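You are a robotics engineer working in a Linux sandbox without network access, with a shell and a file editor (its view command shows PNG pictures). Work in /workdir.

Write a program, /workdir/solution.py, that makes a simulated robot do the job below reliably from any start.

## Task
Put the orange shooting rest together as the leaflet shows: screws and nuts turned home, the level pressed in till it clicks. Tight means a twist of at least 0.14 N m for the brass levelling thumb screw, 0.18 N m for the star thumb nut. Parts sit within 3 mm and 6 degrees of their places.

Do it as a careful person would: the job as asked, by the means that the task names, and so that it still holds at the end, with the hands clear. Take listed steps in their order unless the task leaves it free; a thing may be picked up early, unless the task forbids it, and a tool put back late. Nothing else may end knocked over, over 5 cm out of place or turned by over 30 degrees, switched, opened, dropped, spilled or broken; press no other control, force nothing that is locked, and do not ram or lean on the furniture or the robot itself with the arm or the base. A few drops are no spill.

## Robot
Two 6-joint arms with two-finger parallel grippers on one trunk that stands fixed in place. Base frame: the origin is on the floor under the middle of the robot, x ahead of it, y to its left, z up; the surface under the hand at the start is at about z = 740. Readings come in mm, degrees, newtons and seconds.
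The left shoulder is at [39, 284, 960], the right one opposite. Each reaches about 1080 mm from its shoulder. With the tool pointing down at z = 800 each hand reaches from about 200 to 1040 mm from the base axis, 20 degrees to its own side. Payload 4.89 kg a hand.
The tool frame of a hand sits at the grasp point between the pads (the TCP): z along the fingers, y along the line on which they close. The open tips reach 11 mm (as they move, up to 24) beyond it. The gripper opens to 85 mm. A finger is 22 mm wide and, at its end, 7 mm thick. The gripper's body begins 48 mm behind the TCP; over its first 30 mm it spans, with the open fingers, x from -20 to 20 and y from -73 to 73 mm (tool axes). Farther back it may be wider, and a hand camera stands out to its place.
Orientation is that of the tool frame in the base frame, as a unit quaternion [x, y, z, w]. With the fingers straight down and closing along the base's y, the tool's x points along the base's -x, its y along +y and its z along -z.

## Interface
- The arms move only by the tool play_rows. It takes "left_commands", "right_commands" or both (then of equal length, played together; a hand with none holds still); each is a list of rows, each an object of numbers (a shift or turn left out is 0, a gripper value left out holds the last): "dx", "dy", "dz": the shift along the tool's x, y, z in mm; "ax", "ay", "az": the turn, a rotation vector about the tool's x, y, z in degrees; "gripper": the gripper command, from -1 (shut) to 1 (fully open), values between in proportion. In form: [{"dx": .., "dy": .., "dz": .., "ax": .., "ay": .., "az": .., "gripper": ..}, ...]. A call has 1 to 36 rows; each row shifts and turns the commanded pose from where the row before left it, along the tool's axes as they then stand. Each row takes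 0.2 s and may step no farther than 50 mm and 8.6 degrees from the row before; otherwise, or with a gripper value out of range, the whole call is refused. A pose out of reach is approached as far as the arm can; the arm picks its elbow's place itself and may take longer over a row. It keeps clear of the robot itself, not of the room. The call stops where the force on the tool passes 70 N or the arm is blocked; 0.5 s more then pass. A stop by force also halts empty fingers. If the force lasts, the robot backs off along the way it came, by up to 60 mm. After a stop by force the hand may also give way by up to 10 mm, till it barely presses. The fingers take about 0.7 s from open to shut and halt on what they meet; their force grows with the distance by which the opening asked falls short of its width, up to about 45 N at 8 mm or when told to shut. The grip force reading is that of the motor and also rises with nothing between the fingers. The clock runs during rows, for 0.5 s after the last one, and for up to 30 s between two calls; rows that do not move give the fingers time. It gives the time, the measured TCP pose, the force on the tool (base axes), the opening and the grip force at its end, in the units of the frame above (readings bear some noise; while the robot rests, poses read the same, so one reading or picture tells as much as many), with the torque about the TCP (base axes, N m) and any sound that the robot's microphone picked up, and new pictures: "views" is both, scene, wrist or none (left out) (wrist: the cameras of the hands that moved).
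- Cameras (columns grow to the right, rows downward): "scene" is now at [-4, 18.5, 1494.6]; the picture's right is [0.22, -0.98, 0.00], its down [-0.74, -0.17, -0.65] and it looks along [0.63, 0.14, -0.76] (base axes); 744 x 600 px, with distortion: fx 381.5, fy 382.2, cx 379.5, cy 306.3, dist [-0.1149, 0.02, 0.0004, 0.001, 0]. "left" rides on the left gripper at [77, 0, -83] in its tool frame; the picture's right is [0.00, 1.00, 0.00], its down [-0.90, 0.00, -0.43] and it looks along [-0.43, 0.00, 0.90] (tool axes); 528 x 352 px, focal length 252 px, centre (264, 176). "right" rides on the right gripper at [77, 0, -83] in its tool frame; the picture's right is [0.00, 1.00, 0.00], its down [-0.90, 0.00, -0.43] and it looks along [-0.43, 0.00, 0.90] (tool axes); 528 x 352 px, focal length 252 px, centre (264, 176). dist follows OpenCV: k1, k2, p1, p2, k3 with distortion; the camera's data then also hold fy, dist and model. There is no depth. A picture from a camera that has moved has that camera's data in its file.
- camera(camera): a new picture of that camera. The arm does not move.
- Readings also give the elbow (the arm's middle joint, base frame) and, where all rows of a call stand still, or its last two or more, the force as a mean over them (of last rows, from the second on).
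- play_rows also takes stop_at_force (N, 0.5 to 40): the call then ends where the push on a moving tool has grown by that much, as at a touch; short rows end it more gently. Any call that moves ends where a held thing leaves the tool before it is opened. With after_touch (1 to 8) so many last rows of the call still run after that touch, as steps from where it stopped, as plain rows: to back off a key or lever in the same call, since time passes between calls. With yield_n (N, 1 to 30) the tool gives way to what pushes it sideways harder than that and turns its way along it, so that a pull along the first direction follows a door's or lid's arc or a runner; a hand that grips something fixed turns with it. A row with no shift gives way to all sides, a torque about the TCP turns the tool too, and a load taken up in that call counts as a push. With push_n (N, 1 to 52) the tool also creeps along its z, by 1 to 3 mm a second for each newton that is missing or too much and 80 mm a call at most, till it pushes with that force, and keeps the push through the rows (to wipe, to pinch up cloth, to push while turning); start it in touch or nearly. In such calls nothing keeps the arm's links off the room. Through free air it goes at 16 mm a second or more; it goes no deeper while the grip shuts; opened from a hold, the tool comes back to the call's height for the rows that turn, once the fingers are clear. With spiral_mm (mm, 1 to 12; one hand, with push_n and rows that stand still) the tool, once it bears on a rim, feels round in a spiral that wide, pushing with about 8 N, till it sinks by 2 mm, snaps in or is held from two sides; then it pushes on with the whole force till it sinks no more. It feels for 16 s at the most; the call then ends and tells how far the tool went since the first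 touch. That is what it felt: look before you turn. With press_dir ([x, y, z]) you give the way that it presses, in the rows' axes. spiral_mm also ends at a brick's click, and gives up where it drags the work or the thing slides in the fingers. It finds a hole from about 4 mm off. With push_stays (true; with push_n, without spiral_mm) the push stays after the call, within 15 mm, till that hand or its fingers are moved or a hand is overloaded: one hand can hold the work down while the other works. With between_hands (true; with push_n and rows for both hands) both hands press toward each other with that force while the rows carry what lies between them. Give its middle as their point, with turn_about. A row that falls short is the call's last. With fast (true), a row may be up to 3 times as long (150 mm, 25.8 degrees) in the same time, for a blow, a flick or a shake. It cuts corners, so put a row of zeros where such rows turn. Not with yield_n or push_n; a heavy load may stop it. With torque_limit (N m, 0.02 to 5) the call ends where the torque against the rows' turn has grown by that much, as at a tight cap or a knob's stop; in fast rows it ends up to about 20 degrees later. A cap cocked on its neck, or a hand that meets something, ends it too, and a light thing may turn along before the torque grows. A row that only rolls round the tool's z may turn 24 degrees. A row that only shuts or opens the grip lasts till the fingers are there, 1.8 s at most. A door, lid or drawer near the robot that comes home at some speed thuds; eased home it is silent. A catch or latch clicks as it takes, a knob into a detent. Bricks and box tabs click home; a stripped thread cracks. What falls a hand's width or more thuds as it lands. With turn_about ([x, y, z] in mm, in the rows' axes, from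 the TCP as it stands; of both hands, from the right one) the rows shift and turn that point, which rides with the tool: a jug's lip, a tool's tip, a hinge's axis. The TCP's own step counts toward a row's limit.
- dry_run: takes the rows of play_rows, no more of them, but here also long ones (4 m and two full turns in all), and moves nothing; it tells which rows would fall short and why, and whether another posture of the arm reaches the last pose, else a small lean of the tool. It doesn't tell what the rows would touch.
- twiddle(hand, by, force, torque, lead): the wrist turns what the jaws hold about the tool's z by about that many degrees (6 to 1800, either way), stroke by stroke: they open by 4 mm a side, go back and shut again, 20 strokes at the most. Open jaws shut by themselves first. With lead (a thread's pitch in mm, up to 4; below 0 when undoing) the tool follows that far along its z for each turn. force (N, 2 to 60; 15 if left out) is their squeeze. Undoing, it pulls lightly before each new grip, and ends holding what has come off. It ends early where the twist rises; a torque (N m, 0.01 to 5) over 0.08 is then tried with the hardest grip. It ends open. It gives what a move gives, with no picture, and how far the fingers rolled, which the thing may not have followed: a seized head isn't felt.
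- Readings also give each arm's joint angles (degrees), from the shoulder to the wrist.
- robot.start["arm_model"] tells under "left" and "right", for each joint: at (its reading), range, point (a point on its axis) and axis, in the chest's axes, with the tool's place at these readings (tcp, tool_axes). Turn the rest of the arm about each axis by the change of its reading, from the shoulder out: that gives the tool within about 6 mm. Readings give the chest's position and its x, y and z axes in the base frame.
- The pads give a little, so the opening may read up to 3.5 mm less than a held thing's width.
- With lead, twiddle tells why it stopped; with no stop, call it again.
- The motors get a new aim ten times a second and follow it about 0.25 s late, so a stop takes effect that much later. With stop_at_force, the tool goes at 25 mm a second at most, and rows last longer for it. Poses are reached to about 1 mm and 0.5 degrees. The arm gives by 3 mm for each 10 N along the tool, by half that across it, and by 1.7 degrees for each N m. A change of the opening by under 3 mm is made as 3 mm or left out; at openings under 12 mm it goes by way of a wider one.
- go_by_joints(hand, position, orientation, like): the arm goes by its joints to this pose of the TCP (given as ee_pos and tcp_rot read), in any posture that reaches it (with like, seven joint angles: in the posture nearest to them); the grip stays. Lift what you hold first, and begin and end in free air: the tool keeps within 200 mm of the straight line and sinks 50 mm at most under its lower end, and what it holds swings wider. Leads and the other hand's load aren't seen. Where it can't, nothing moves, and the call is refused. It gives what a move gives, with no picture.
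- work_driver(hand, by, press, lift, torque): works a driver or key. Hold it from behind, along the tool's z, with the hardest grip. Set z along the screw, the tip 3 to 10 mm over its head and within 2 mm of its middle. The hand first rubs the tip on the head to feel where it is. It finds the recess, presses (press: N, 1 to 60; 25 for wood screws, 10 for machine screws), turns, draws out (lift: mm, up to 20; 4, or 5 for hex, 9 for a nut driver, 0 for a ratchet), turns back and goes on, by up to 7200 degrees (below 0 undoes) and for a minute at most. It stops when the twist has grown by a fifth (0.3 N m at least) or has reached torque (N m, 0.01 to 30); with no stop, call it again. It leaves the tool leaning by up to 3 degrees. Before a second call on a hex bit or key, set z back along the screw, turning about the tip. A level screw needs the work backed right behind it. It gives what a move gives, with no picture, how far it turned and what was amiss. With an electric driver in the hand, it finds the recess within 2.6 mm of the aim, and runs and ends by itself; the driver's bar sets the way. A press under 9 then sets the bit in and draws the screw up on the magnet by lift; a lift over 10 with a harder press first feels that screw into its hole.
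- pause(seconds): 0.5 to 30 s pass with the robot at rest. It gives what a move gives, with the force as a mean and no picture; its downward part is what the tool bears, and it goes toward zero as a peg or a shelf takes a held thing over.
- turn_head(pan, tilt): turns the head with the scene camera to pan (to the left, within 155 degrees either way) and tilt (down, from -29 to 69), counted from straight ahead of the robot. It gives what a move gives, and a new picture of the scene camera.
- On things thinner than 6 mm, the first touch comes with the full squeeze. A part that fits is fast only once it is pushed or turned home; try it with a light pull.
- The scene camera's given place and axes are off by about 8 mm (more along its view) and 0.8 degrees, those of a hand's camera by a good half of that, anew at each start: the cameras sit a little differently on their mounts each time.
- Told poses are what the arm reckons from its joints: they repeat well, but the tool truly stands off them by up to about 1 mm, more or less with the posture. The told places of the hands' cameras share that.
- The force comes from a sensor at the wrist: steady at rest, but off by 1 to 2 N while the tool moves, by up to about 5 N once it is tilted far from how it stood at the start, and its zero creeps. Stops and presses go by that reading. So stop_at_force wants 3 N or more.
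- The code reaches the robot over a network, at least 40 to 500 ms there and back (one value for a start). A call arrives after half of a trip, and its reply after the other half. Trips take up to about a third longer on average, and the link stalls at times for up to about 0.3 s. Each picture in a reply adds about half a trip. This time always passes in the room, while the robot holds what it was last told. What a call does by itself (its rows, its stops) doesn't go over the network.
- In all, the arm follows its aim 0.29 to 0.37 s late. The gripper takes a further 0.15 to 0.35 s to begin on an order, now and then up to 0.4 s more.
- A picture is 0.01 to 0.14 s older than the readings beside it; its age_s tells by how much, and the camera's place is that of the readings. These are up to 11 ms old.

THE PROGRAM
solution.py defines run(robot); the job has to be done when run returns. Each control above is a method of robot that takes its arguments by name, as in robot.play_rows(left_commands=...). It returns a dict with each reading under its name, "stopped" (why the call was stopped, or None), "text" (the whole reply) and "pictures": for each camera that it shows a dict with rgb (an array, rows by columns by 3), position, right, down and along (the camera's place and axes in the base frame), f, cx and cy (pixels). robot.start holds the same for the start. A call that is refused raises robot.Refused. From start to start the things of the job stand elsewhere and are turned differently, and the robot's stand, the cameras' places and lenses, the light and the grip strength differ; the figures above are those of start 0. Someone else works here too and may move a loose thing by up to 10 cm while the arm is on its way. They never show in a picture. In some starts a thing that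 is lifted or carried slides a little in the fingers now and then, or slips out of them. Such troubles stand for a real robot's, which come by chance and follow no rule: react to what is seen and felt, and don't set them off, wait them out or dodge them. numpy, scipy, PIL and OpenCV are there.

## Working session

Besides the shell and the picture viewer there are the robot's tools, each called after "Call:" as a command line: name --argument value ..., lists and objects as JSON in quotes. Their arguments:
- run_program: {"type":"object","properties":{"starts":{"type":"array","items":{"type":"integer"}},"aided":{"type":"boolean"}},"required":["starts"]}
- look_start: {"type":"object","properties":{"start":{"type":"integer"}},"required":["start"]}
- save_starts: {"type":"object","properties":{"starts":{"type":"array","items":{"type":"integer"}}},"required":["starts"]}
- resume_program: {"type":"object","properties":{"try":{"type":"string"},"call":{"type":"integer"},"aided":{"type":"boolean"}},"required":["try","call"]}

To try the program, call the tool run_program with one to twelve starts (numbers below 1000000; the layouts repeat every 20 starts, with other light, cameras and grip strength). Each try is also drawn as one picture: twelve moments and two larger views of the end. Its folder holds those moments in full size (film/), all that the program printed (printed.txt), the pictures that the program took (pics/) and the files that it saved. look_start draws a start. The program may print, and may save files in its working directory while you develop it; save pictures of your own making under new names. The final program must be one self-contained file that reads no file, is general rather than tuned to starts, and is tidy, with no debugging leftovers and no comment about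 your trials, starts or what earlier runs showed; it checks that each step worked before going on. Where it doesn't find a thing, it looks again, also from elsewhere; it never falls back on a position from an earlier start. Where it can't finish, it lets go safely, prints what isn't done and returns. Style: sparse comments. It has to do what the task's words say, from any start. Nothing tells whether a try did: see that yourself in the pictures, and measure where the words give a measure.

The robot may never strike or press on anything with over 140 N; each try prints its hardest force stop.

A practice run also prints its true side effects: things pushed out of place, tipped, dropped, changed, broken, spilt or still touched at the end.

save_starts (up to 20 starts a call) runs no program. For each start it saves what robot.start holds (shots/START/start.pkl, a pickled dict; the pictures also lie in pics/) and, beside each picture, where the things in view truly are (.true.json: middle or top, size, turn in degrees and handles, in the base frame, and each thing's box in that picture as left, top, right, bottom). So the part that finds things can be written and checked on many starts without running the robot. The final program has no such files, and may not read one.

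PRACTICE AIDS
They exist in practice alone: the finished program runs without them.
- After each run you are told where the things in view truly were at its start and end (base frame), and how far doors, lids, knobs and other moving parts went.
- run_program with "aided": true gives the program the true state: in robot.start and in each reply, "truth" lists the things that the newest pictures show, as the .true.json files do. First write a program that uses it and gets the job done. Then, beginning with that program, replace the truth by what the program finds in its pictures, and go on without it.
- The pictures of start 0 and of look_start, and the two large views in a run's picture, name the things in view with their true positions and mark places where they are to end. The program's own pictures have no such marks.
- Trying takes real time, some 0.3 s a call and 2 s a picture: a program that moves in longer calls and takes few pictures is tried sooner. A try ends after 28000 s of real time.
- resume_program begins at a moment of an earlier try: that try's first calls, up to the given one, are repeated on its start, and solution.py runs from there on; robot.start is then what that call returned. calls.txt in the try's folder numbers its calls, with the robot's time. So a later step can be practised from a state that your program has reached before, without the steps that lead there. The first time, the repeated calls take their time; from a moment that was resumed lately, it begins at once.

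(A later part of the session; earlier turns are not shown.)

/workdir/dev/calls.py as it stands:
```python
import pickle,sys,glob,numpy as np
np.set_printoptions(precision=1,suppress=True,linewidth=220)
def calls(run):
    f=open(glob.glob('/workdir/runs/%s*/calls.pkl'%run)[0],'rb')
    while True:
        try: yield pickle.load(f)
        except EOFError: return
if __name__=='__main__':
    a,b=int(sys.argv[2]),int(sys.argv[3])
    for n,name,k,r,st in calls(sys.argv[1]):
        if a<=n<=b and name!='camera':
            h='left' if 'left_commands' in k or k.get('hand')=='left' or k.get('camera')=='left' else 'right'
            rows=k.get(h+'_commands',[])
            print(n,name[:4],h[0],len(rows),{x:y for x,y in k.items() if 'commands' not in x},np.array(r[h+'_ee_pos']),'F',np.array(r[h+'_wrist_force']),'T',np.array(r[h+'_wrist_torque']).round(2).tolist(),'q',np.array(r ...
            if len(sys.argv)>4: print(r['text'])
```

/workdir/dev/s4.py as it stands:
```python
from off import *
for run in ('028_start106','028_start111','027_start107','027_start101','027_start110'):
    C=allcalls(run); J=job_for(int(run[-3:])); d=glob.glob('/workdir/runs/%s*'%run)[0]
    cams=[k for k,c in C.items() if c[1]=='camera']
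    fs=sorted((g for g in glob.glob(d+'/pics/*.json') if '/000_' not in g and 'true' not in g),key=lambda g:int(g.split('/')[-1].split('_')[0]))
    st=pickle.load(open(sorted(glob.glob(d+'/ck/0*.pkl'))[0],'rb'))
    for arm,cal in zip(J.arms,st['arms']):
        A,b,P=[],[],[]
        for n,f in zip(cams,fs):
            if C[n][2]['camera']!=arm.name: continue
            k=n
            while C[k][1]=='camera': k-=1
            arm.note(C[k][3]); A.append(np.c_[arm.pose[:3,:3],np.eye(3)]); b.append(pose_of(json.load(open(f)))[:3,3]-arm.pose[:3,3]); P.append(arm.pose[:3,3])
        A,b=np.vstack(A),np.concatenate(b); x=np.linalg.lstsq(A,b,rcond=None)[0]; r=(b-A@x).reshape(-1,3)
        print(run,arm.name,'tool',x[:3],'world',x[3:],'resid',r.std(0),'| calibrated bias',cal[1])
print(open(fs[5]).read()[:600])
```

```bash
cd /workdir && cat src/b_models.py
```

```text
# ---------------------------------------------------------------- the hand

CAMERA = shift(77, 0, -83) @ turn(Y, -25.5) @ turn(Z, 90)
DOWN = turn(Y, 180)
OPEN = 85.0


def tip_reach(gap):
    """How far the finger tips reach beyond the TCP."""
    return np.sqrt(57.5 ** 2 - (gap / 2 - 5.7) ** 2) - 33


def link(a, b, half):
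    along = unit(np.subtract(b, a)) * half
    across = np.array([-along[1], along[0]])
    return [a - 0.7 * along - across, b + 0.7 * along - across, b + 0.7 * along + across, a - 0.7 * along + across]


@functools.cache
def hand_model(gap):
    """The solids of the fingers and of the rest of the hand, in the tool frame."""
    tip, y = tip_reach(gap), gap / 2
    pivot = np.array([y + 7.5, tip - 44.5])
    knuckle = pivot + (18, -6.5)
    crank = np.arctan2(pivot[1] + 77.5, pivot[0] - 13.2) - 0.99
    elbow = np.array([30.6 + 31.7 * np.cos(crank), -83.5 + 31.7 * np.sin(crank)])

    def pair(outline, half):
        return [slab([(k * a, b) for a, b in outline], -half, half, 'black').moved(turn(Z, 90)) for k in (1, -1)]

    fingers = pair(rectangle(y, y + 7.5, tip - 37.5, tip), 11)
    fingers += pair([(y + 7, tip - 3), (y + 12, tip - 3), (y + 14, tip - 20), (y + 14, tip - 40), (y + 7, tip - 40)], 8)
    body = pair(link(np.array([13.2, -77.5]), pivot, 6), 19.5) + pair(link(pivot, knuckle, 6), 13.5)
    body += pair(link(knuckle, elbow, 6), 13.5) + pair(link(np.array([30.6, -83.5]), elbow, 6), 9)
    body += [Solid(level(rectangle(-16, 16, -42, 42), -80), level(rectangle(-16, 16, -20, 20), -48), 'black'),
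             box(-16, 16, -42, 42, -98, -80, 'black'), box(-55, -20, -17, 17, -122, -83, 'black'),
             box(-16, 16, -16, 16, -28, 0, 'black').moved(CAMERA), rod(39, -190, -96, 'black')]
    return fingers, body


@functools.cache
def hand_points(gap):
    """Surface samples of the hand, and the room that each one needs."""
    fingers, body = hand_model(gap)
    fine = np.vstack([Shape(fingers, step=5).skin[0][:, :3], Shape(fingers, step=4).edges[:, :3],
                      fingers[0].corners, fingers[1].corners])
    coarse = np.vstack([s.skin(14)[::1 if len(s.low) < 9 else 2, :3] for s in body] + [s.corners for s in body])
    return np.vstack([fine, coarse]), np.r_[np.zeros(len(fine)), np.full(len(coarse), 4.0)]


# ---------------------------------------------------------------- the bench, in the frame of the tripod base

TABLE = -12.0
FEET = [(125 * np.cos(a), 125 * np.sin(a)) for a in np.radians([60, -60, 180])]
FOOT_TOP, LEVEL_X, LEVEL_TOP, HUB_TOP, POST_TOP = 26.0, -75.0, 43.5, 56.0, 72.0
RACK_HOLES, RACK_TOP = [(-145, 265), (-145, 327.5), (-145, 390)], 34.0
# Where a part stands in its holder and how deep, and the tilts at which it can be laid down.
STANDS = {'ring': [(-45, 215, 10, 5)], 'wheel': [(-35, 345, 8, 6)], 'pin': [(85, 345, 5.5, 18)],
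          'column': [(75, 220, 3.5, 50.5)], 'washer': [(-80, -385, 12, 5), (-135, -385, 12, 5)],
          'screw': [(x, y, 4, 30) for x, y in RACK_HOLES]}
LAYS = {'screw': [72], 'level': [0, 90], 'wheel': [0], 'column': [0, 77], 'cradle': [0], 'jaw': [0, 90, -55],
        'nut': [0, -90], 'bag': [0, 90], 'pin': [87]}

TRIPOD = Shape(
    [rod(29.8, 3, HUB_TOP, 'orange'), rod(16.7, HUB_TOP, POST_TOP, 'steel'), rod(11.4, 28, LEVEL_TOP, 'orange', LEVEL_X)]
    + [rod(15.8, 0, FOOT_TOP, 'orange', x, y) for x, y in FEET]
    + [slab([(20, 3), (117, 3), (117, 20.5), (20, 41.5)], -11.5, 11.5, 'orange').moved(turn(Z, a)) for a in (60, -60, 180)],
    [Mark(rectangle(-9.2, 9.2, -9.2, 9.2), POST_TOP), Mark(circle(5.3, LEVEL_X), LEVEL_TOP)]
    + [Mark(circle(4.3, x, y), FOOT_TOP) for x, y in FEET], step=3.5)
HOLDERS = Shape(
    [box(-159.8, -130.2, 245.2, 409.8, 0, RACK_TOP, 'wood'), box(-133.8, -116.2, 151.2, 168.8, 0, 12, 'wood'),
     box(57.2, 92.8, 202.2, 237.8, 0, 54, 'wood'), box(73.2, 96.8, 333.2, 356.8, 0, 23.5, 'wood')]
    + [box(-2.3, 45.3, y - 6, y + 6, 0, 35, 'wood') for y in (-260, -380)]
    + [rod(2.6, 0, 11, 'wood', -135, y) for y in (-70, 70)],
    [Mark(circle(4.4, x, y), RACK_TOP) for x, y in RACK_HOLES]
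    + [Mark(circle(5.4, -125, 160), 12), Mark(rectangle(65.3, 84.7, 210.3, 229.7), 54)], step=3.5)
POSTS = ([rod(21, 0, 10, 'wood', -45, 215), rod(16, 10, 15, 'wood', -45, 215),
          rod(21, 0, 8, 'wood', -35, 345), rod(16, 8, 14, 'wood', -35, 345)]
         + [rod(r, 0, top, 'wood', x, -385) for x in (-80, -135) for r, top in ((5.8, 12), (3, 17))])
BOARD = box(-178, 128, -428, 428, TABLE, -0.5, 'wood')
MAT = box(-177, 127, -427, 427, -1, 0, 'board')
TOP = box(-440, 370, -490, 1400, TABLE - 60, TABLE, 'wood')
SURROUNDINGS = [slab([(140, TABLE), (340, TABLE), (290, 260), (273, 260), (140, 0)], -290, 290, None),
                box(-180, 130, 438, 1400, TABLE, 2, None), box(-110, 130, 505, 1400, TABLE, 110, None),
                box(15, 55, 452, 505, TABLE, 135, None), box(70, 125, 480, 505, TABLE, 100, None),
                slab([(135, TABLE), (340, TABLE), (290, 260), (268, 260), (135, 0)], 580, 1400, None),
                box(385, 500, -2000, 2000, -750, 1500, None)]


# ---------------------------------------------------------------- the parts

def spins(count):
    return [turn(Z, 360 * k / count) for k in range(count)]


class Grip:
    """The tool's pose in a part's frame when the pads close on `width` at `point`.

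    They close along `across`; the fingers lean by `lean` from the part's -z, reach `depth` past the point
    and stand `aside` from it.
    """

    def __init__(self, point, across, width, depth, lean, aside, flip, cost):
        self.width, self.lean, self.cost, self.point = width, lean, cost, np.array(point, float)
        self.opening, self.axial = min(round(width) + 13, 85), lean == 0 and point[2] > 20
        self.flat = lean == 0 and 0 < point[2] - depth < 2.1
        self.pose = (shift(*point) @ turn(Z, across - 90) @ DOWN @ turn(Y, lean)
                     @ shift(aside, 0, depth - tip_reach(width)) @ turn(Z, flip))

    def cramped(self, aside):
        """The same grip for a tight spot: opened less, and moved aside."""
        grip = copy.copy(self)
        grip.opening, grip.pose = round(self.width) + 7, self.pose @ shift(aside)
        grip.axial, grip.cost = self.axial and not aside, self.cost + abs(aside) / 4
        return grip


def grips(point, across, width, depth, leans=range(-165, 181, 15), cost=0.0, asides=(0,)):
    return [Grip(point, across, width, depth, lean, aside, flip, cost + abs(aside) / 4)
            for lean in leans for aside in asides for flip in (0, 180) if lean or not aside]


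def end_grips(point, width, depth, cost, leans=(0,)):
    """Grips that close along the part's z axis."""
    found = grips((0, 0, 0), 90, width, depth, leans, cost)
    for grip in found:
        grip.pose, grip.point = shift(*point) @ turn(X, 90) @ grip.pose, np.array(point, float)
    return found


class Kind:
    """A sort of part: its shape, its symmetry, how it can lie and how it can be held."""

    def __init__(self, name, solids, marks, symmetry, rests, holds, wobble=28, contrast=1.0):
        self.name, self.symmetry, self.holds = name, np.array(symmetry), holds
        self.shape = Shape(solids, marks, 2.0 if Shape(solids).radius < 40 else 3.0, contrast)
        self.rough = Shape(solids, marks, step=max(3.0, self.shape.radius / 9))
        self.rests, self.wobble = rests, wobble
        self.spins = self.symmetry[:1] if name == 'wheel' else self.symmetry
        self.hull = np.vstack(carried(np.array(spins(24 if name == 'nut' else 1)), self.shape.corners))

    def admits(self, grip):
        """Whether the open hand can come in without touching the part."""
        points, needs = hand_points(grip.opening)
        way = np.array([grip.pose @ shift(z=-back) for back in (0, 8, 20, 35)])
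        return (clearance(carried(way, points), self.shape.solids, 8) - needs / 2).min() > 0.3

    def grips(self):
        return list(filter(self.admits, self.holds))

    def cramped_grips(self):
        return list(filter(self.admits, [grip.cramped(aside) for grip in self.holds for aside in (0, -3, 3)]))

    def points(self):
        return np.vstack([self.rough.edges[:, :3], self.rough.skin[0][:, :3]])

    def nearest(self, place, pose):
        """The place, spun by the part's symmetry to lie nearest to the pose."""
        if len(self.symmetry) == 24:
            return placed(swing(pose[:3, 2], place[:3, 2]) @ pose, place[:3, 3])
        return max(place @ self.symmetry, key=lambda T: np.sum(T[:3, :3] * pose[:3, :3]))

    def resting(self, attitude, spot):
        """The pose in which the part, in this attitude, touches a level surface with its centre over the spot."""
        pose = shift(*spot) @ placed(attitude, 0) @ shift(*-self.shape.centre)
        return shift(z=spot[2] - apply(pose, self.hull)[:, 2].min()) @ pose

    def misfit(self, pose, place):
        """How far, in mm and degrees, a pose is from a place."""
        place = self.nearest(place, pose)
        return norm(apply(pose, self.shape.centre) - apply(place, self.shape.centre)), norm(rotvec(inv(place) @ pose))


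def make_kinds():
    upright, flipped, side = np.eye(4), turn(Y, 180), turn(Y, 90)
    half = range(0, 181, 15)
    star = np.array([(r * np.cos(a), r * np.sin(a)) for k in range(5) for d, r in ((-7, 13.8), (0, 14.4), (7, 13.8))
                     for a in [np.radians(72 * k + d)]])
    spoke = moved([rod(4, 22, 38, 'steel'), rod(6.7, 38, 53.8, 'black')], shift(z=7) @ turn(Y, 90))
    ear = [(21.2, 34.5), (44.2, 34.5), (44.2, 50), (41, 54.5), (32, 54.5), (27, 51)]
    kinds = [
        Kind('base', TRIPOD.solids, TRIPOD.marks, spins(1), [upright], []),
        Kind('holders', HOLDERS.solids, HOLDERS.marks, spins(1), [upright], []),
        Kind('screw', [rod(3.8, 0.5, 30, 'steel'), rod(7.6, 30, 35.7, 'brass'), rod(14.45, 35.7, 46.5, 'brass')], [],
             spins(24), [upright, turn(Y, 72), side, flipped], grips((0, 0, 41), 90, 30, 6, half, asides=(0, 5))
             + grips((0, 0, 18), 90, 7.6, 3, half[7:], 4)
             + end_grips((0, 0, 23.5), 46.5, 5, 2) + end_grips((0, 0, 41), 11, -8.5, 3)),
        Kind('level', [rod(5, 0, 8, 'black'), rod(10.9, 8, 19.2, 'black')], [Mark(circle(9.1), 19.2, 'green')],
             spins(24), [upright, side, turn(Y, 55), flipped], grips((0, 0, 13.5), 90, 22, 4, half, asides=(0, -6, 6))
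             + grips((0, 0, 16), 90, 22, 2.5, half[2:5], 1) + grips((0, 0, 8.5), 90, 22, 2.5, half[8:11], 1)
             + end_grips((0, 0, 9.6), 19.4, 4, 2)),
        Kind('ring', [rod(26.7, 0, 4, 'brass')], [Mark(circle(17.8), 4), Mark(circle(17.8), 0, up=-1)],
             spins(24), [upright], grips((0, 0, 2), 90, 54, 4, half[:4]) + grips((0, 0, 2), 90, 54, 0, [0], 5)),
        Kind('wheel', [rod(25.8, 0, 14, 'steel')] + [s for a in (-90, 30, 150) for s in moved(spoke, turn(Z, a))],
             [Mark(circle(17.8), 14), Mark(circle(17.8), 0, up=-1)], spins(3), [upright],
             [g for a in (0, 120, 240) for g in grips(apply(turn(Z, a), (0, -5, 7)), a, 52, 4.5, range(-30, 31, 15))]),
        Kind('column', [box(-8.7, 8.7, -8.7, 8.7, 0, 93.7, 'steel'), rod(21.8, 50.5, 56.2, 'black')], [],
             spins(4), [upright, turn(Y, 77), turn(Y, 77) @ turn(Z, 45), turn(Y, 109), flipped],
             grips((0, 0, 80), 90, 17.6, 9, half) + grips((0, 0, 18), 90, 17.6, 7, half, 1)
             + [g for a in half[:6] for g in grips((0, 0, 53), a, 44, 6, half[2:10] if a else half, 3 if a else 2)]),
        Kind('cradle', [rod(17.7, 0, 30.3, 'black'), box(-28.4, 28.4, -85.6, 85.6, 30.3, 38, 'black'),
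                        box(26.3, 28.4, -85.6, 85.6, 38, 41.6, 'black'), box(-28.4, -26.3, -85.6, 85.6, 38, 41.6, 'black'),
                        box(20, 75.8, -7.8, 7.8, 30.3, 34, 'black'), rod(7.7, 30.3, 55.8, 'black', 75.8)]
             + [rod(2.7, 38, 58, 'steel', 0, y) for y in (-68, 68)], [Mark(circle(4.3, 75.8), 55.8)],
             spins(1), [upright, flipped, turn(Y, -90)],
             [g for y, cost in ((23, 0), (-23, 0), (40, 1), (-40, 1)) for g in grips((0, y, 36), 0, 57, 8, cost=cost)]),
        Kind('jaw', [box(-17, 21.5, -24.8, 24.8, 0, 3.4, 'steel'), box(18.2, 21.5, -24.8, 24.8, 3.4, 27.8, 'steel')],
             [Mark(circle(3.2), 3.4, 'hole'), Mark(circle(3.2), 0, 'hole', -1)],
             spins(1), [upright, side, turn(X, 90), turn(X, -90), turn(Y, -146)],
             grips((19.85, 0, 22), 0, 3.4, 5, range(-90, 91, 15)) + grips((19.85, 0, 18), 90, 50, 8, cost=1)
             + grips((-8, 0, 1.7), 90, 50, 3, cost=2) + grips((18, 0, 3), 90, 50, 6, cost=2)),
        Kind('washer', [rod(9.8, 0, 3, 'white')], [Mark(circle(3.5), 3), Mark(circle(3.5), 0, up=-1)],
             spins(24), [upright, side], grips((0, 0, 1.5), 90, 20, 4.5, half[:5], asides=(0, -6, 6))
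             + grips((0, 0, 1.5), 90, 20, -0.5, [0], 5), 42),
        Kind('nut', [rod(7.1, 0, 21, 'black'), prism(star, 21, 33, 'black')], [],
             spins(5), [upright, turn(Y, -90), turn(Y, -71), flipped],
             grips((0, 0, 27), 0, 28, 3.5, half[:1]) + grips((0, 0, 27), 90, 28, 3, cost=1)
             + grips((0, 0, 9), 90, 14.4, 3, cost=2) + end_grips((0, 0, 16.5), 33, 4, 2)),
        Kind('bag', [box(-44.2, 44.2, -24.4, 24.4, 0, 34.5, 'leather')]
             + [slab([(k * x, z) for x, z in ear], -24.4, 24.4, 'leather') for k in (1, -1)], [],
             spins(2), [upright, turn(X, 90), side, flipped],
             grips((0, 0, 22), 90, 50, 7)
             + [g for x in (-33, 33) for g in grips((x, 0, 46), 90, 50, 7, range(-60, 61, 15), 4)
                + end_grips((x, 0, 27.2), 54.5, 7, 4, range(-165, 181, 15))], 14),
        Kind('pin', [rod(3.9, 0, 59, 'steel'), rod(5.9, 18, 20.5, 'steel'), rod(8.8, 62, 80.2, 'red')]
             + [Solid(level(circle(8.8), z0), level(circle(6), z1), 'red') for z0, z1 in ((62, 59), (80.2, 83.3))], [],
             spins(24), [upright, turn(Y, 87), flipped], grips((0, 0, 72), 90, 18, 7, half)
             + grips((0, 0, 68), 90, 18, 1.5, [45], 2) + grips((0, 0, 70), 90, 18, 3.5, [60], 2), contrast=0.35),
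    ]
    return {k.name: k for k in kinds}


KINDS = make_kinds()


class Part:
    def __init__(self, name, fast=False):
        self.kind, self.name, self.fast = KINDS[name], name, fast
        self.pose, self.solids, self.views, self.riders = None, [], [], []

    def put(self, pose):
        """Sets the pose; whatever sits on the part goes along."""
        if pose is not None:
            pose = rigid(pose)
            if len(self.kind.symmetry) == 24:
                across = np.cross(Z, pose[:3, 2]) if abs(pose[2, 2]) < 0.99 else Y
                pose = pose @ turn(Z, np.degrees(np.arctan2(-across @ pose[:3, 0], across @ pose[:3, 1])))
        for rider in self.riders:
            rider.put(pose @ inv(self.pose) @ rider.pose)
        self.pose, self.views = pose, []
        self.solids = [] if pose is None else moved(self.kind.shape.solids, pose)

    @property
    def centre(self):
        return apply(self.pose, self.kind.shape.centre)

    @property
    def load(self):
        return [part for rider in self.riders for part in (rider, *rider.load)]


class World:
    """Where the bench and the parts are believed to be."""

    def __init__(self):
        names = 'screw screw screw level ring wheel column cradle jaw jaw washer washer nut nut bag pin'
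        self.base, self.holders = Part('base', True), Part('holders', True)
        self.parts = [self.base, self.holders] + [Part(name) for name in names.split()]
        self.bench, self.fixed, self.unseen = None, [], []

    def set_bench(self, pose):
        self.bench, self.fixed = pose, moved([TOP, BOARD, MAT] + POSTS + SURROUNDINGS, pose)
        self.base.put(pose)
        self.holders.put(pose)

    def named(self, name):
        return [part for part in self.parts if part.name == name]

    def solids(self, without=()):
        return self.fixed + self.unseen + [s for p in self.parts if p not in without for s in p.solids]

    def floor(self, points):
        """The height of the board or table under each point."""
        local = apply(inv(self.bench), points)
        on_board = (local[..., :2] > BOARD.least[:2]).all(-1) & (local[..., :2] < BOARD.most[:2]).all(-1)
        return self.bench[2, 3] + np.where(on_board, 0, TABLE)

    def lowered(self, kind, pose):
        """The pose taken straight down onto the board or table."""
        centre = apply(pose, kind.shape.centre)
        return kind.resting(pose, (*centre[:2], self.floor(centre)))

    def settled(self, kind, pose):
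        """The pose made to lie flat where a toppled part nearly does, since shadows and glints tilt a fit."""
        ups = [(rest @ spin)[2, :3] for rest in kind.rests[1:] for spin in kind.symmetry]
        if ups and np.ptp(self.floor(apply(pose, kind.shape.corners))) < 1:
            up = min(ups, key=lambda u: angle(u, pose[2, :3]))
            flat = self.lowered(kind, pose @ shift(*kind.shape.centre) @ swing(up, pose[2, :3]) @ shift(*-kind.shape.centre))
            distance, turned = kind.misfit(pose, flat)
            if distance < 4 and turned < 9:
                return flat
        return pose
```

```bash
cd /workdir && cat dev/off.py dev/lib.py dev/dbg.py dev/lg.sh dev/sum.sh; ls runs | tail -30
```

```text
from lib import *
import json,functools
from PIL import Image
@functools.cache
def allcalls(run): return {c[0]:c for c in calls(run)}
def state_at(run,n):
    d=glob.glob('/workdir/runs/%s*'%run)[0]; J=job_for(int(d.split('start')[1]))
    ck=max(int(f[-8:-4]) for f in glob.glob(d+'/ck/*.pkl') if int(f[-8:-4])<=n); st=pickle.load(open(d+'/ck/%04d.pkl'%ck,'rb'))
    J.world.set_bench(st['bench']); parts=st['parts']
    mv=[int(f[-7:-3]) for f in glob.glob(d+'/ck/move*.pk') if ck<=int(f[-7:-3])<=n]
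    if mv: parts=pickle.load(open(d+'/ck/move%04d.pk'%max(mv),'rb'))[-1]
    for p,(_,T,s) in zip(J.world.parts,parts): p.put(T); p.fast=s
    for a,(m,b,g,aim) in zip(J.arms,st['arms']): a.mount,a.bias,a.grey=m,b,g
    return J
def view_at(J,run,n):
    d=glob.glob('/workdir/runs/%s*'%run)[0]; C=allcalls(run); cam=C[n][2]['camera']; arm=[a for a in J.arms if a.name==cam][0]
    k=n
    while 'left_ee_pos' not in C[k][3] or C[k][1]=='camera': k-=1
    arm.note(C[k][3]); f=sorted((g for g in glob.glob(d+'/pics/*.png') if '/000_' not in g),key=lambda g:int(g.split('/')[-1].split('_')[0]))[sum(c[1]=='camera' for j,c in C.items() if j<n)][:-4]; p=json.load(open(f+'.json')); p['rgb']=np.array(Image.open(f+'.png').convert('RGB'))
    return View(p,arm)
def views_before(J,run,n,count):
    C=allcalls(run); return [view_at(J,run,k) for k in [k for k in range(n-30,n+1) if k in C and C[k][1]=='camera'][-count:]]
def truth(run,n,word):
    C=allcalls(run); k=n
    while k>0:
        t=[t for t in C[k][3].get('truth') or [] if word in t['name']]
        if t: return t
        k-=1
def overlay(v,items,centre,k=3,box=(400,300)):
    im=cv2.resize((255*np.clip(v.image[:,:,::-1],0,1)**1.5).astype(np.uint8),None,fx=k,fy=k,interpolation=cv2.INTER_CUBIC)
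    for (sh,T),col in zip(items,((0,255,0),(255,0,255))):
        P,uv=v.outline(sh,T)[:2]
        for p in (uv+.5)*k-.5:
            if 0<p[0]<im.shape[1] and 0<p[1]<im.shape[0]: cv2.circle(im,(int(round(p[0])),int(round(p[1]))),1,col,-1)
    c=np.clip(v.project(np.array(centre,float))[0]*k,0,v.size*k-1)
    return np.ascontiguousarray(cv2.getRectSubPix(im,box,tuple(map(float,c)))[::-1,::-1])
def sheet(ims,c=4,f='/workdir/pics/a.png'):
    ims=list(ims)
    while len(ims)%c: ims.append(ims[0]*0)
    cv2.imwrite(f,np.vstack([np.hstack(ims[i:i+c]) for i in range(0,len(ims),c)]))
import os; os.environ['OMP_NUM_THREADS']=os.environ['OPENBLAS_NUM_THREADS']='1'
import pickle,glob,time,sys
exec(''.join(open(f).read() for f in sorted(glob.glob('/workdir/src/[a-z]_*.py'))))
from calls import calls
cv2.setNumThreads(1); np.set_printoptions(precision=2,suppress=True,linewidth=170)
def trace(*a): pass
class R: pass
def job_for(st):
    r=R(); r.start=pickle.load(open('/workdir/shots/%d/start.pkl'%(st%20),'rb')); return Job(r)
def load_move(run,n):
    d=glob.glob('/workdir/runs/%s*'%run)[0]; J=job_for(int(d.split('start')[1]))
    an,pn,take,leave,w,B,parts=pickle.load(open(d+'/ck/move%04d.pk'%n,'rb')); J.world.set_bench(B)
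    for p,(_,T,s) in zip(J.world.parts,parts): p.put(T); p.fast=s
    return J,[a for a in J.arms if a.name==an][0],take,leave
def reply(run,n): return [c for c in calls(run) if c[0]==n][0][3]
import sys,glob,cv2,numpy as np,re
run,pat=sys.argv[1:3]; a,b=(int(sys.argv[3]),int(sys.argv[4])) if len(sys.argv)>3 else (0,99999)
fs=[f for f in sorted(glob.glob('/workdir/runs/%s*/dbg/*.jpg'%run)) if re.search(pat,f.split('/')[-1]) and a<=int(f.split('/')[-1][:4])<=b][:int(sys.argv[5]) if len(sys.argv)>5 else 16]
ims=[cv2.imread(f) for f in fs]; c=min(4,len(ims))
while len(ims)%c: ims.append(ims[0]*0)
cv2.imwrite('/workdir/pics/a.png',np.vstack([np.hstack(ims[i:i+c]) for i in range(0,len(ims),c)])); print(len(fs))
#!/bin/bash
# lg.sh RUN a b [grep]
awk -v a=$2 -v b=$3 '$1>=a && $1<=b' /workdir/runs/$1*/log.txt | grep -E "${4:-.}" | sed -E "s/'press_dir': \[[^]]*\],? ?//; s/\| anew.*(true)/\1/; s/ +/ /g; s/the (left|right) tool went since the first touch/went/; s/it sank and bears again, or is held from two sides/sank/" | cut -c1-${W:-190}
#!/bin/bash
for d in /workdir/runs/$1*; do echo "$(basename $d): $(grep '===' $d/log.txt | tail -1)"; grep -E "TROUBLE|Error|Trouble:|REFUSED|heard: (thud|crack)|limit at" $d/log.txt | awk '{k=$0; sub(/^[0-9]+ [0-9]+ /,"",k); if(k!=p) print "   " $0; p=k}' | cut -c1-130 | head -${N:-8}; done
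025_start63
025_start65
025_start66
025_start67
025_start69
025_start71
025_start73
025_start75
025_start78
025_start79
026_start100
026_start102
026_start104
026_start105
026_start108
026_start109
026_start114
026_start117
027_start101
027_start103
027_start106
027_start107
027_start110
027_start111
027_start112
027_start113
028_start101
028_start106
028_start107
028_start111
```

```bash
cd /workdir/dev && python s4.py 2>&1 | head -40; cd ..; W=170 dev/lg.sh 027_start112 0 9999 'cradle|TROUBLE|missing|drag' | head -70
```

```text
028_start106 left tool [ 76.92  -0.14 -82.73] world [-0.39 -0.05  1.16] resid [0.29 0.21 0.23] | calibrated bias [-0.41  0.25 -0.31]
028_start106 right tool [ 76.78  -0.04 -83.2 ] world [-1.04  0.6   0.16] resid [0.23 0.2  0.21] | calibrated bias [ 0.41 -0.25  0.31]
028_start111 left tool [ 76.79  -0.13 -82.6 ] world [0.33 0.22 1.15] resid [0.33 0.31 0.26] | calibrated bias [-0.33 -0.05 -0.34]
028_start111 right tool [ 76.91   0.02 -83.33] world [ 0.76 -0.39 -0.13] resid [0.24 0.24 0.24] | calibrated bias [0.33 0.05 0.33]
027_start107 left tool [ 76.84   0.   -83.09] world [-0.33 -0.46  0.91] resid [0.17 0.19 0.21] | calibrated bias [-0.27 -0.2  -0.2 ]
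027_start107 right tool [ 76.82  -0.02 -83.12] world [-1.07 -0.29  0.21] resid [0.17 0.16 0.21] | calibrated bias [0.27 0.2  0.2 ]
027_start101 left tool [ 77.81   0.05 -82.55] world [-0.47  0.16  0.85] resid [0.23 0.25 0.23] | calibrated bias [-0.04  0.34 -0.16]
027_start101 right tool [ 76.87  -0.08 -82.95] world [-0.5   0.79  0.38] resid [0.23 0.28 0.21] | calibrated bias [ 0.03 -0.34  0.16]
027_start110 left tool [ 76.89  -0.05 -83.01] world [ 0.31 -0.23  0.74] resid [0.19 0.21 0.22] | calibrated bias [ 0.22 -0.31  0.  ]
027_start110 right tool [ 76.88   0.   -83.11] world [ 0.15 -0.81  0.12] resid [0.2  0.16 0.21] | calibrated bias [-0.22  0.31 -0.  ]
{"position": [614.7, -26.2, 1014.3], "right": [-0.9849, -0.1732, -0.0012], "down": [-0.1676, 0.9519, 0.2567], "along": [-0.0433, 0.253, -0.9665], "f": 252.1, "cx": 264.0, "cy": 176.0, "age_s": 0.025}
46 84 missing screw screw screw level ring wheel column cradle jaw jaw washer washer nut nut bag pin
391 1352 study cradle kept 2817 0.71 [ 83.3 -355.9 1.9] tilt 6 yaw -94 | anew 2814 0.70 [ 83.3 -355.9 1.9] tilt 6 yaw -94 
391 1352 MOVE cradle right w 57 lean 0 tilt 6>1 from [ 83.3 -355.9 1.9] tilt 6 yaw -94 to [ 0.3 0. 88.6] tilt 1 yaw 1 
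394 1359 reach cradle q 0.79 [-0.4 1.3 1.7] 
404 1379 TROUBLE A setback: the cradle slipped out of the fingers.
441 1448 missing cradle
445 1470 study cradle kept 1682 0.46 [ 115.6 -363. -3.4] tilt 48 yaw 72 | anew 1358 0.32 [ 118.7 -362.7 -7.6] tilt 38 yaw -105 
445 1470 drag cradle right [ -0. -25.1 0. ] 15.0
458 1497 study cradle kept -1486 -0.37 [ 112.3 -386. -3.2] tilt 48 yaw 70 | anew 2522 0.62 [ 154. -405.8 -12. ] tilt 1 yaw 87 
458 1497 MOVE cradle right w 57 lean 0 tilt 1>1 from [ 154. -405.8 -12. ] tilt 1 yaw 87 to [ 0. 0.3 88.6] tilt 1 yaw 1 
461 1504 reach cradle q 0.61 [-1.2 0.4 1.7] 
471 1528 still cradle q 0.36 [0.6 0.1 0.5] [0.1 0.2 0.1] 
484 1550 study cradle kept 2044 0.55 [ 1. 0.4 88. ] tilt 1 yaw 1 | anew 2683 0.69 [ 0.8 0.4 88. ] tilt 0 yaw -179 
484 1550 SEATED cradle [ 0.8 0.4 88. ] tilt 0 yaw -179 misfit 9.0 179.7 [ 0.3 0.7 -0.3] 
520 1620 missing cradle
525 1643 study cradle kept -1057 -0.29 [-467.3 576.9 -5.3] tilt 16 yaw 179 | anew 377 0.13 [-468.9 586.4 -33.8] tilt 10 yaw 180 
527 1652 study cradle kept -1307 -0.26 [-467.1 576.7 -6.4] tilt 17 yaw 179 | anew 65 0.02 [-473. 572.5 -13.3] tilt 24 yaw -179 
531 1672 study cradle kept 92 0.03 [-465.4 577.8 -3.7] tilt 16 yaw 180 | anew 583 0.18 [-460.7 525.1 5.9] tilt 35 yaw 179 
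533 1680 study cradle kept -396 -0.08 [-467. 578.1 -4.8] tilt 16 yaw -180 | anew 382 0.09 [-475.8 540.6 -16.6] tilt 2 yaw 180 
537 1688 study cradle kept -197 -0.06 [-466.3 297.4 -2.5] tilt 15 yaw -179 | anew 475 0.26 [-462.2 282.6 22.9] tilt 169 yaw -180 
539 1692 study cradle kept -212 -0.05 [-466.7 297.2 -2.3] tilt 14 yaw -179 | anew 832 0.27 [-468.9 275.8 29.2] tilt 179 yaw -180 
549 1719 study cradle kept 698 0.32 [-449.8 508.5 35.8] tilt 157 yaw 180 | anew 528 0.29 [-458.5 533.2 26. ] tilt 165 yaw 179 
551 1722 study cradle kept 989 0.30 [-449.2 507.6 37.7] tilt 157 yaw 180 | anew 873 0.31 [-455.7 505. 26.3] tilt 160 yaw 180 
585 1797 study cradle kept -734 -0.26 [-476.8 511.8 21.1] tilt 99 yaw -11 | anew 177 0.06 [-466.5 482.6 -9.4] tilt 12 yaw 0 
589 1804 study cradle kept -677 -0.21 [-463.5 284.6 2.2] tilt 9 yaw 180 | anew 315 0.11 [-500.8 281.9 -2.3] tilt 32 yaw -180 
591 1811 study cradle kept -1333 -0.26 [-463.6 285.6 1.4] tilt 9 yaw 180 | anew 453 0.10 [-476.6 280.3 1. ] tilt 10 yaw -180 
624 1873 study cradle kept -836 -0.27 [69.5 -7.6 43.6] tilt 40 yaw 176 | anew 259 0.08 [38.3 -8.4 25.3] tilt 22 yaw -179 
626 1878 study cradle kept -1494 -0.32 [68.8 -7.2 42.4] tilt 39 yaw 176 | anew 241 0.05 [ 19.7 -18.2 66.9] tilt 27 yaw -0 
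626 1878 drag cradle left [-21.7 12.6 0. ] 30.0
638 1919 study cradle kept 258 0.12 [-467.9 521.9 41.4] tilt 156 yaw 179 | anew 656 0.30 [-443. 523.9 42.1] tilt 152 yaw 180 
640 1924 study cradle kept 393 0.12 [-470.8 522.4 36.7] tilt 157 yaw 180 | anew 788 0.16 [-478.2 513.2 -19.5] tilt 34 yaw 180 
650 1944 study cradle kept 417 0.19 [-451. 453.2 33.9] tilt 160 yaw -180 | anew 382 0.13 [-477.9 457.8 -19.6] tilt 38 yaw -179 
652 1950 study cradle kept 823 0.25 [-450.5 454.2 38.2] tilt 159 yaw 180 | anew 836 0.18 [-482.9 440.5 -16.9] tilt 45 yaw 180 
715 2084 study cradle kept -616 -0.20 [55.2 3.4 54.1] tilt 41 yaw -179 | anew 780 0.19 [ 13.5 -14.7 78.9] tilt 17 yaw -179 
717 2089 study cradle kept -1252 -0.28 [56.2 3.2 54. ] tilt 42 yaw -179 | anew 1861 0.30 [ 1.7 -9.2 88.9] tilt 1 yaw 0 
721 2096 study cradle kept -1597 -0.52 [79.2 0.9 33.2] tilt 41 yaw 180 | anew -556 -0.34 [51.9 5.2 8.8] tilt 40 yaw 173 
721 2096 MOVE cradle left w 57 lean 0 tilt 1>1 from [ 1.7 -9.2 88.9] tilt 1 yaw 0 to [-0.2 0.6 88.4] tilt 1 yaw 1 
725 2113 reach cradle q 0.43 [-1.1 -2.6 1.1] 
736 2133 still cradle q 0.42 [0. 0.4 0.1] [-0.4 -0. -0.6] 
742 2159 TROUBLE A setback: the cradle did not go in.
785 2237 missing
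790 2249 study cradle kept 2089 0.44 [-300.5 134.2 -11.4] tilt 1 yaw 90 | anew 3550 0.82 [-309. 134.2 -11.5] tilt 0 yaw -89 
790 2249 MOVE cradle left w 57 lean 0 tilt 0>1 from [-309. 134.2 -11.5] tilt 0 yaw -89 to [-0.2 -0.5 88.7] tilt 1 yaw 1 
793 2259 reach cradle q 0.82 [-0.8 1.3 1.3] 
801 2279 still cradle q 0.65 [-0.2 -0.2 0. ] [0.1 0.1 0.2] 
812 2301 study cradle kept 2182 0.63 [ 0.6 -0.3 88.4] tilt 0 yaw 0 | anew 2190 0.63 [ 0.5 -0.4 88.4] tilt 0 yaw 0 
812 2301 SEATED cradle [ 0.6 -0.3 88.4] tilt 0 yaw 0 misfit 0.9 1.1 [-0. -0.6 -0.1] 
```

```bash
cd /workdir && python dev/dbg.py '027*start112' 'cradle' 440 486 16; cat src/a_geom.py | sed -n 1,271p
```

```text
8
"""Puts the shooting rest together, step by step as its leaflet shows.

Lengths are in mm, angles in degrees, poses are 4 x 4 matrices in the robot's base frame.
Parts are found by fitting solid models of them to pictures from the hand cameras.
"""
import contextlib
import copy
import functools
import itertools
import re

import cv2
import numpy as np
from numpy.lib.stride_tricks import sliding_window_view
from scipy import ndimage
from scipy.spatial.transform import Rotation

X, Y, Z = np.eye(3)


# ---------------------------------------------------------------- geometry

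def norm(v):
    return np.linalg.norm(v, axis=-1)


def unit(v):
    v = np.asarray(v, float)
    return v / np.maximum(norm(v), 1e-9)[..., None]


def shift(x=0.0, y=0.0, z=0.0):
    T = np.eye(4)
    T[:3, 3] = x, y, z
    return T


def turn(axis, degrees=1.0):
    T = np.eye(4)
    T[:3, :3] = cv2.Rodrigues(np.radians(degrees) * np.asarray(axis, float))[0]
    return T


def inv(T):
    out = np.eye(4)
    out[:3, :3] = T[:3, :3].T
    out[:3, 3] = -T[:3, 3] @ T[:3, :3]
    return out


def apply(T, points):
    return np.asarray(points, float) @ T[:3, :3].T + T[:3, 3]


def placed(T, point):
    out = T.copy()
    out[:3, 3] = point
    return out


def rigid(T):
    """The pose with its axes made exactly square and of unit length."""
    u, _, vt = np.linalg.svd(T[:3, :3])
    out = shift(*T[:3, 3])
    out[:3, :3] = u @ vt
    return out


def rotvec(T):
    return Rotation.from_matrix(T[:3, :3]).as_rotvec(degrees=True)


def angle(a, b):
    return np.degrees(np.arccos(np.clip(np.sum(unit(a) * unit(b), axis=-1), -1, 1)))


def swing(a, b):
    """The least rotation that takes direction a to direction b."""
    axis = np.cross(a, b)
    if norm(axis) < 1e-6:
        axis = np.cross(a, X if abs(unit(a)[0]) < 0.9 else Y)
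    return turn(unit(axis), angle(a, b))


def circle(radius, x=0.0, y=0.0, sides=None):
    sides = sides or (16 if radius < 5.3 else 28)
    a = 2 * np.pi * np.arange(sides) / sides
    radius *= 2 / (1 + np.cos(np.pi / sides))
    return np.c_[x + radius * np.cos(a), y + radius * np.sin(a)]


def rectangle(x0, x1, y0, y1):
    return np.array([(x0, y0), (x1, y0), (x1, y1), (x0, y1)], float)


def level(outline, z):
    return np.c_[outline, np.full(len(outline), float(z))]


def spaced(a, b, step):
    n = int(norm(b - a) / step + 0.63) or 1
    return a + (b - a) * ((np.arange(n) + 0.5) / n)[:, None]


class Solid:
    """A convex piece between two outlines with matching corners."""

    def __init__(self, low, high, tone):
        self.low, self.high, self.tone = np.asarray(low, float), np.asarray(high, float), tone
        self.corners = np.vstack([self.low, self.high])
        self.centre = self.corners.mean(0)
        self.radius = norm(self.corners - self.centre).max()
        self.least, self.most = self.corners.min(0), self.corners.max(0)
        next_low, next_high = np.roll(self.low, -1, 0), np.roll(self.high, -1, 0)
        sides = np.cross(next_high - self.low, self.high - next_low)
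        caps = [np.cross(self.low, next_low).sum(0), np.cross(self.high, next_high).sum(0)]
        middles = np.vstack([(self.low + next_high) / 2, self.low.mean(0), self.high.mean(0)])
        normals = unit(np.vstack([sides, *caps]))
        self.normals = normals * np.sign(np.sum(normals * (middles - self.centre), 1))[:, None]
        self.offsets = np.sum(self.normals * middles, 1)

    def moved(self, T):
        return Solid(apply(T, self.low), apply(T, self.high), self.tone)

    def edges(self):
        n = len(self.low)
        for i in range(n):
            j = (i + 1) % n
            yield self.low[i], self.low[j], self.normals[i], self.normals[n]
            yield self.high[i], self.high[j], self.normals[i], self.normals[n + 1]
            yield self.low[j], self.high[j], self.normals[i], self.normals[j]

    def skin(self, step):
        """Rows of point, normal and area, spread over the surface."""
        n, rows = len(self.low), []
        for i in range(n):
            j = (i + 1) % n
            a = spaced(self.low[i], self.low[j], step)
            b = self.high[i] + (self.high[j] - self.high[i]) * ((np.arange(len(a)) + 0.5) / len(a))[:, None]
            points = np.vstack([spaced(p, q, step) for p, q in zip(a, b)])
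            area = norm(np.cross(self.high[j] - self.low[i], self.high[i] - self.low[j])) / 2
            rows.append(np.c_[points, np.tile([*self.normals[i], area / len(points)], (len(points), 1))])
        for outline, normal in ((self.low, self.normals[n]), (self.high, self.normals[n + 1])):
            u = unit(outline[1] - outline[0])
            v = np.cross(normal, u)
            us, vs = (outline - outline[0]) @ u, (outline - outline[0]) @ v
            grid = spaced(us.min() * u, us.max() * u, step)[:, None] + spaced(vs.min() * v, vs.max() * v, step)
            points = outline[0] + grid.reshape(-1, 3)
            area = np.ptp(us) * np.ptp(vs) / len(points)
            points = points[(points @ self.normals.T - self.offsets).max(1) < 0.01]
            rows.append(np.c_[points, np.tile([*normal, area], (len(points), 1))])
        return np.vstack(rows)


def prism(outline, z0, z1, tone):
    return Solid(level(outline, z0), level(outline, z1), tone)


def box(x0, x1, y0, y1, z0, z1, tone):
    return prism(rectangle(x0, x1, y0, y1), z0, z1, tone)


def rod(radius, z0, z1, tone, x=0.0, y=0.0):
    return prism(circle(radius, x, y), z0, z1, tone)


def slab(outline, y0, y1, tone):
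    """An outline in the x-z plane, drawn out along y."""
    return prism(np.asarray(outline, float), -y1, -y0, tone).moved(turn(X, 90))


class Mark:
    """The rim of a hole, or a patch of colour, on a face that looks up (or down)."""

    def __init__(self, outline, z, tone=None, up=1):
        self.points, self.normal, self.tone = level(outline, z), Z * up, tone

    def covers(self, points):
        sides = np.cross(np.roll(self.points, -1, 0) - self.points, Z)
        inside = (points @ sides.T - np.sum(sides * self.points, 1)).max(1) < 0
        return inside & (abs(points[:, 2] - self.points[0, 2]) < 0.05)


class Shape:
    """A union of solids, with samples of its edges and of its surface.

    `contrast` tells how plainly its edges show in pictures.
    """

    def __init__(self, solids, marks=(), step=2.5, contrast=1.0):
        self.solids, self.marks, self.step, self.contrast = solids, marks, step, contrast
        self.normals = np.vstack([s.normals for s in solids]).astype(np.float32)
        self.offsets = np.concatenate([s.offsets for s in solids]).astype(np.float32)
        self.firsts = np.cumsum([0] + [len(s.offsets) for s in solids[:-1]])
        self.corners = np.vstack([s.corners for s in solids])
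        self.centre = np.average([s.centre for s in solids], 0, [np.prod(s.most - s.least) for s in solids])
        self.radius = norm(self.corners - self.centre).max()

    def distance(self, points):
        """Signed distance to the surface; it reads short beside corners."""
        beyond = self.normals @ points.T.astype(np.float32) - self.offsets[:, None]
        return np.min([part.max(0) for part in np.split(beyond, self.firsts[1:])], axis=0)

    def hides(self, points, eye):
        room = self.offsets[:, None] - 0.2 - self.normals @ points.T.astype(np.float32)
        rate = self.normals @ (eye - points).T.astype(np.float32)
        rate[abs(rate) < 1e-6] = 1e-6
        at = room / rate
        enter = np.maximum.reduceat(np.where(rate < 0, at, 0), self.firsts)
        leave = np.minimum.reduceat(np.where(rate > 0, at, 1), self.firsts)
        return (leave > np.maximum(enter, 0)).any(0)

    def edges(self):
        """Rows of point, tangent, the normals of both faces, length and sharpness."""
        lines = [edge for s in self.solids for edge in s.edges()]
        count = len(lines)
        for m in self.marks:
            lines += [(a, b, m.normal, m.normal) for a, b in zip(m.points, np.roll(m.points, -1, 0))]
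        rows = []
        for i, (a, b, n1, n2) in enumerate(lines):
            points = spaced(a, b, self.step)
            rest = [*unit(b - a), *n1, *n2, norm(b - a) / len(points), i >= count or n1 @ n2 < 0.82]
            rows.append(np.c_[points, np.tile(rest, (len(points), 1))])
        rows = np.vstack(rows)
        p, n1, n2 = rows[:, :3], rows[:, 6:9], rows[:, 9:12]
        past1, past2, outside = (self.distance(p + 0.3 * d) < 0 for d in (n1 - n2, n2 - n1, n1 + n2))
        crease = outside & (past1 ^ past2) & (self.distance(p) > -0.1)
        free = ~outside & ~past1 & ~past2
        return rows[crease | free | (norm(n1 - n2) < 1e-6) & ~outside]

    def skin(self):
        """Rows of point, normal and area, and the tone at each."""
        rows = [s.skin(self.step * 1.3) for s in self.solids]
        tones = np.concatenate([np.full(len(r), s.tone, object) for r, s in zip(rows, self.solids)])
        rows = np.vstack(rows)
        for m in self.marks:
            tones[m.covers(rows[:, :3])] = m.tone
        keep = self.distance(rows[:, :3] + 0.3 * rows[:, 3:6]) > 0
        return rows[keep], tones[keep]

    def edges_from(self, eye):
        rows = self.edges
        ray = eye - rows[:, :3]
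        front1, front2 = np.sum(ray * rows[:, 6:9], 1) > 0, np.sum(ray * rows[:, 9:12], 1) > 0
        rows = rows[(front1 ^ front2) | front1 & (rows[:, 13] > 0)]
        return rows[~self.hides(rows[:, :3], eye)]


def moved(solids, T):
    return [s.moved(T) for s in solids]


def clearance(points, solids, within):
    """Distance of each point from the solids, counted up to `within`."""
    flat = points.reshape(-1, 3).T
    out = np.full(flat.shape[1], float(within))
    least, most = flat.min(1) - within, flat.max(1) + within
    for s in solids:
        if (s.least < most).all() and (s.most > least).all():
            near = np.nonzero(flat[2] < s.most[2] + within)[0]
            for k in (0, 1):
                near = near[abs(flat[k, near] - (s.least[k] + s.most[k]) / 2) < (s.most[k] - s.least[k]) / 2 + within]
            out[near] = np.minimum(out[near], (s.normals @ flat[:, near] - s.offsets[:, None]).max(0))
    return out.reshape(points.shape[:-1])


def carried(poses, points):
    """The points at each of the poses."""
    return points @ poses[:, :3, :3].transpose(0, 2, 1) + poses[:, None, :3, 3]
```

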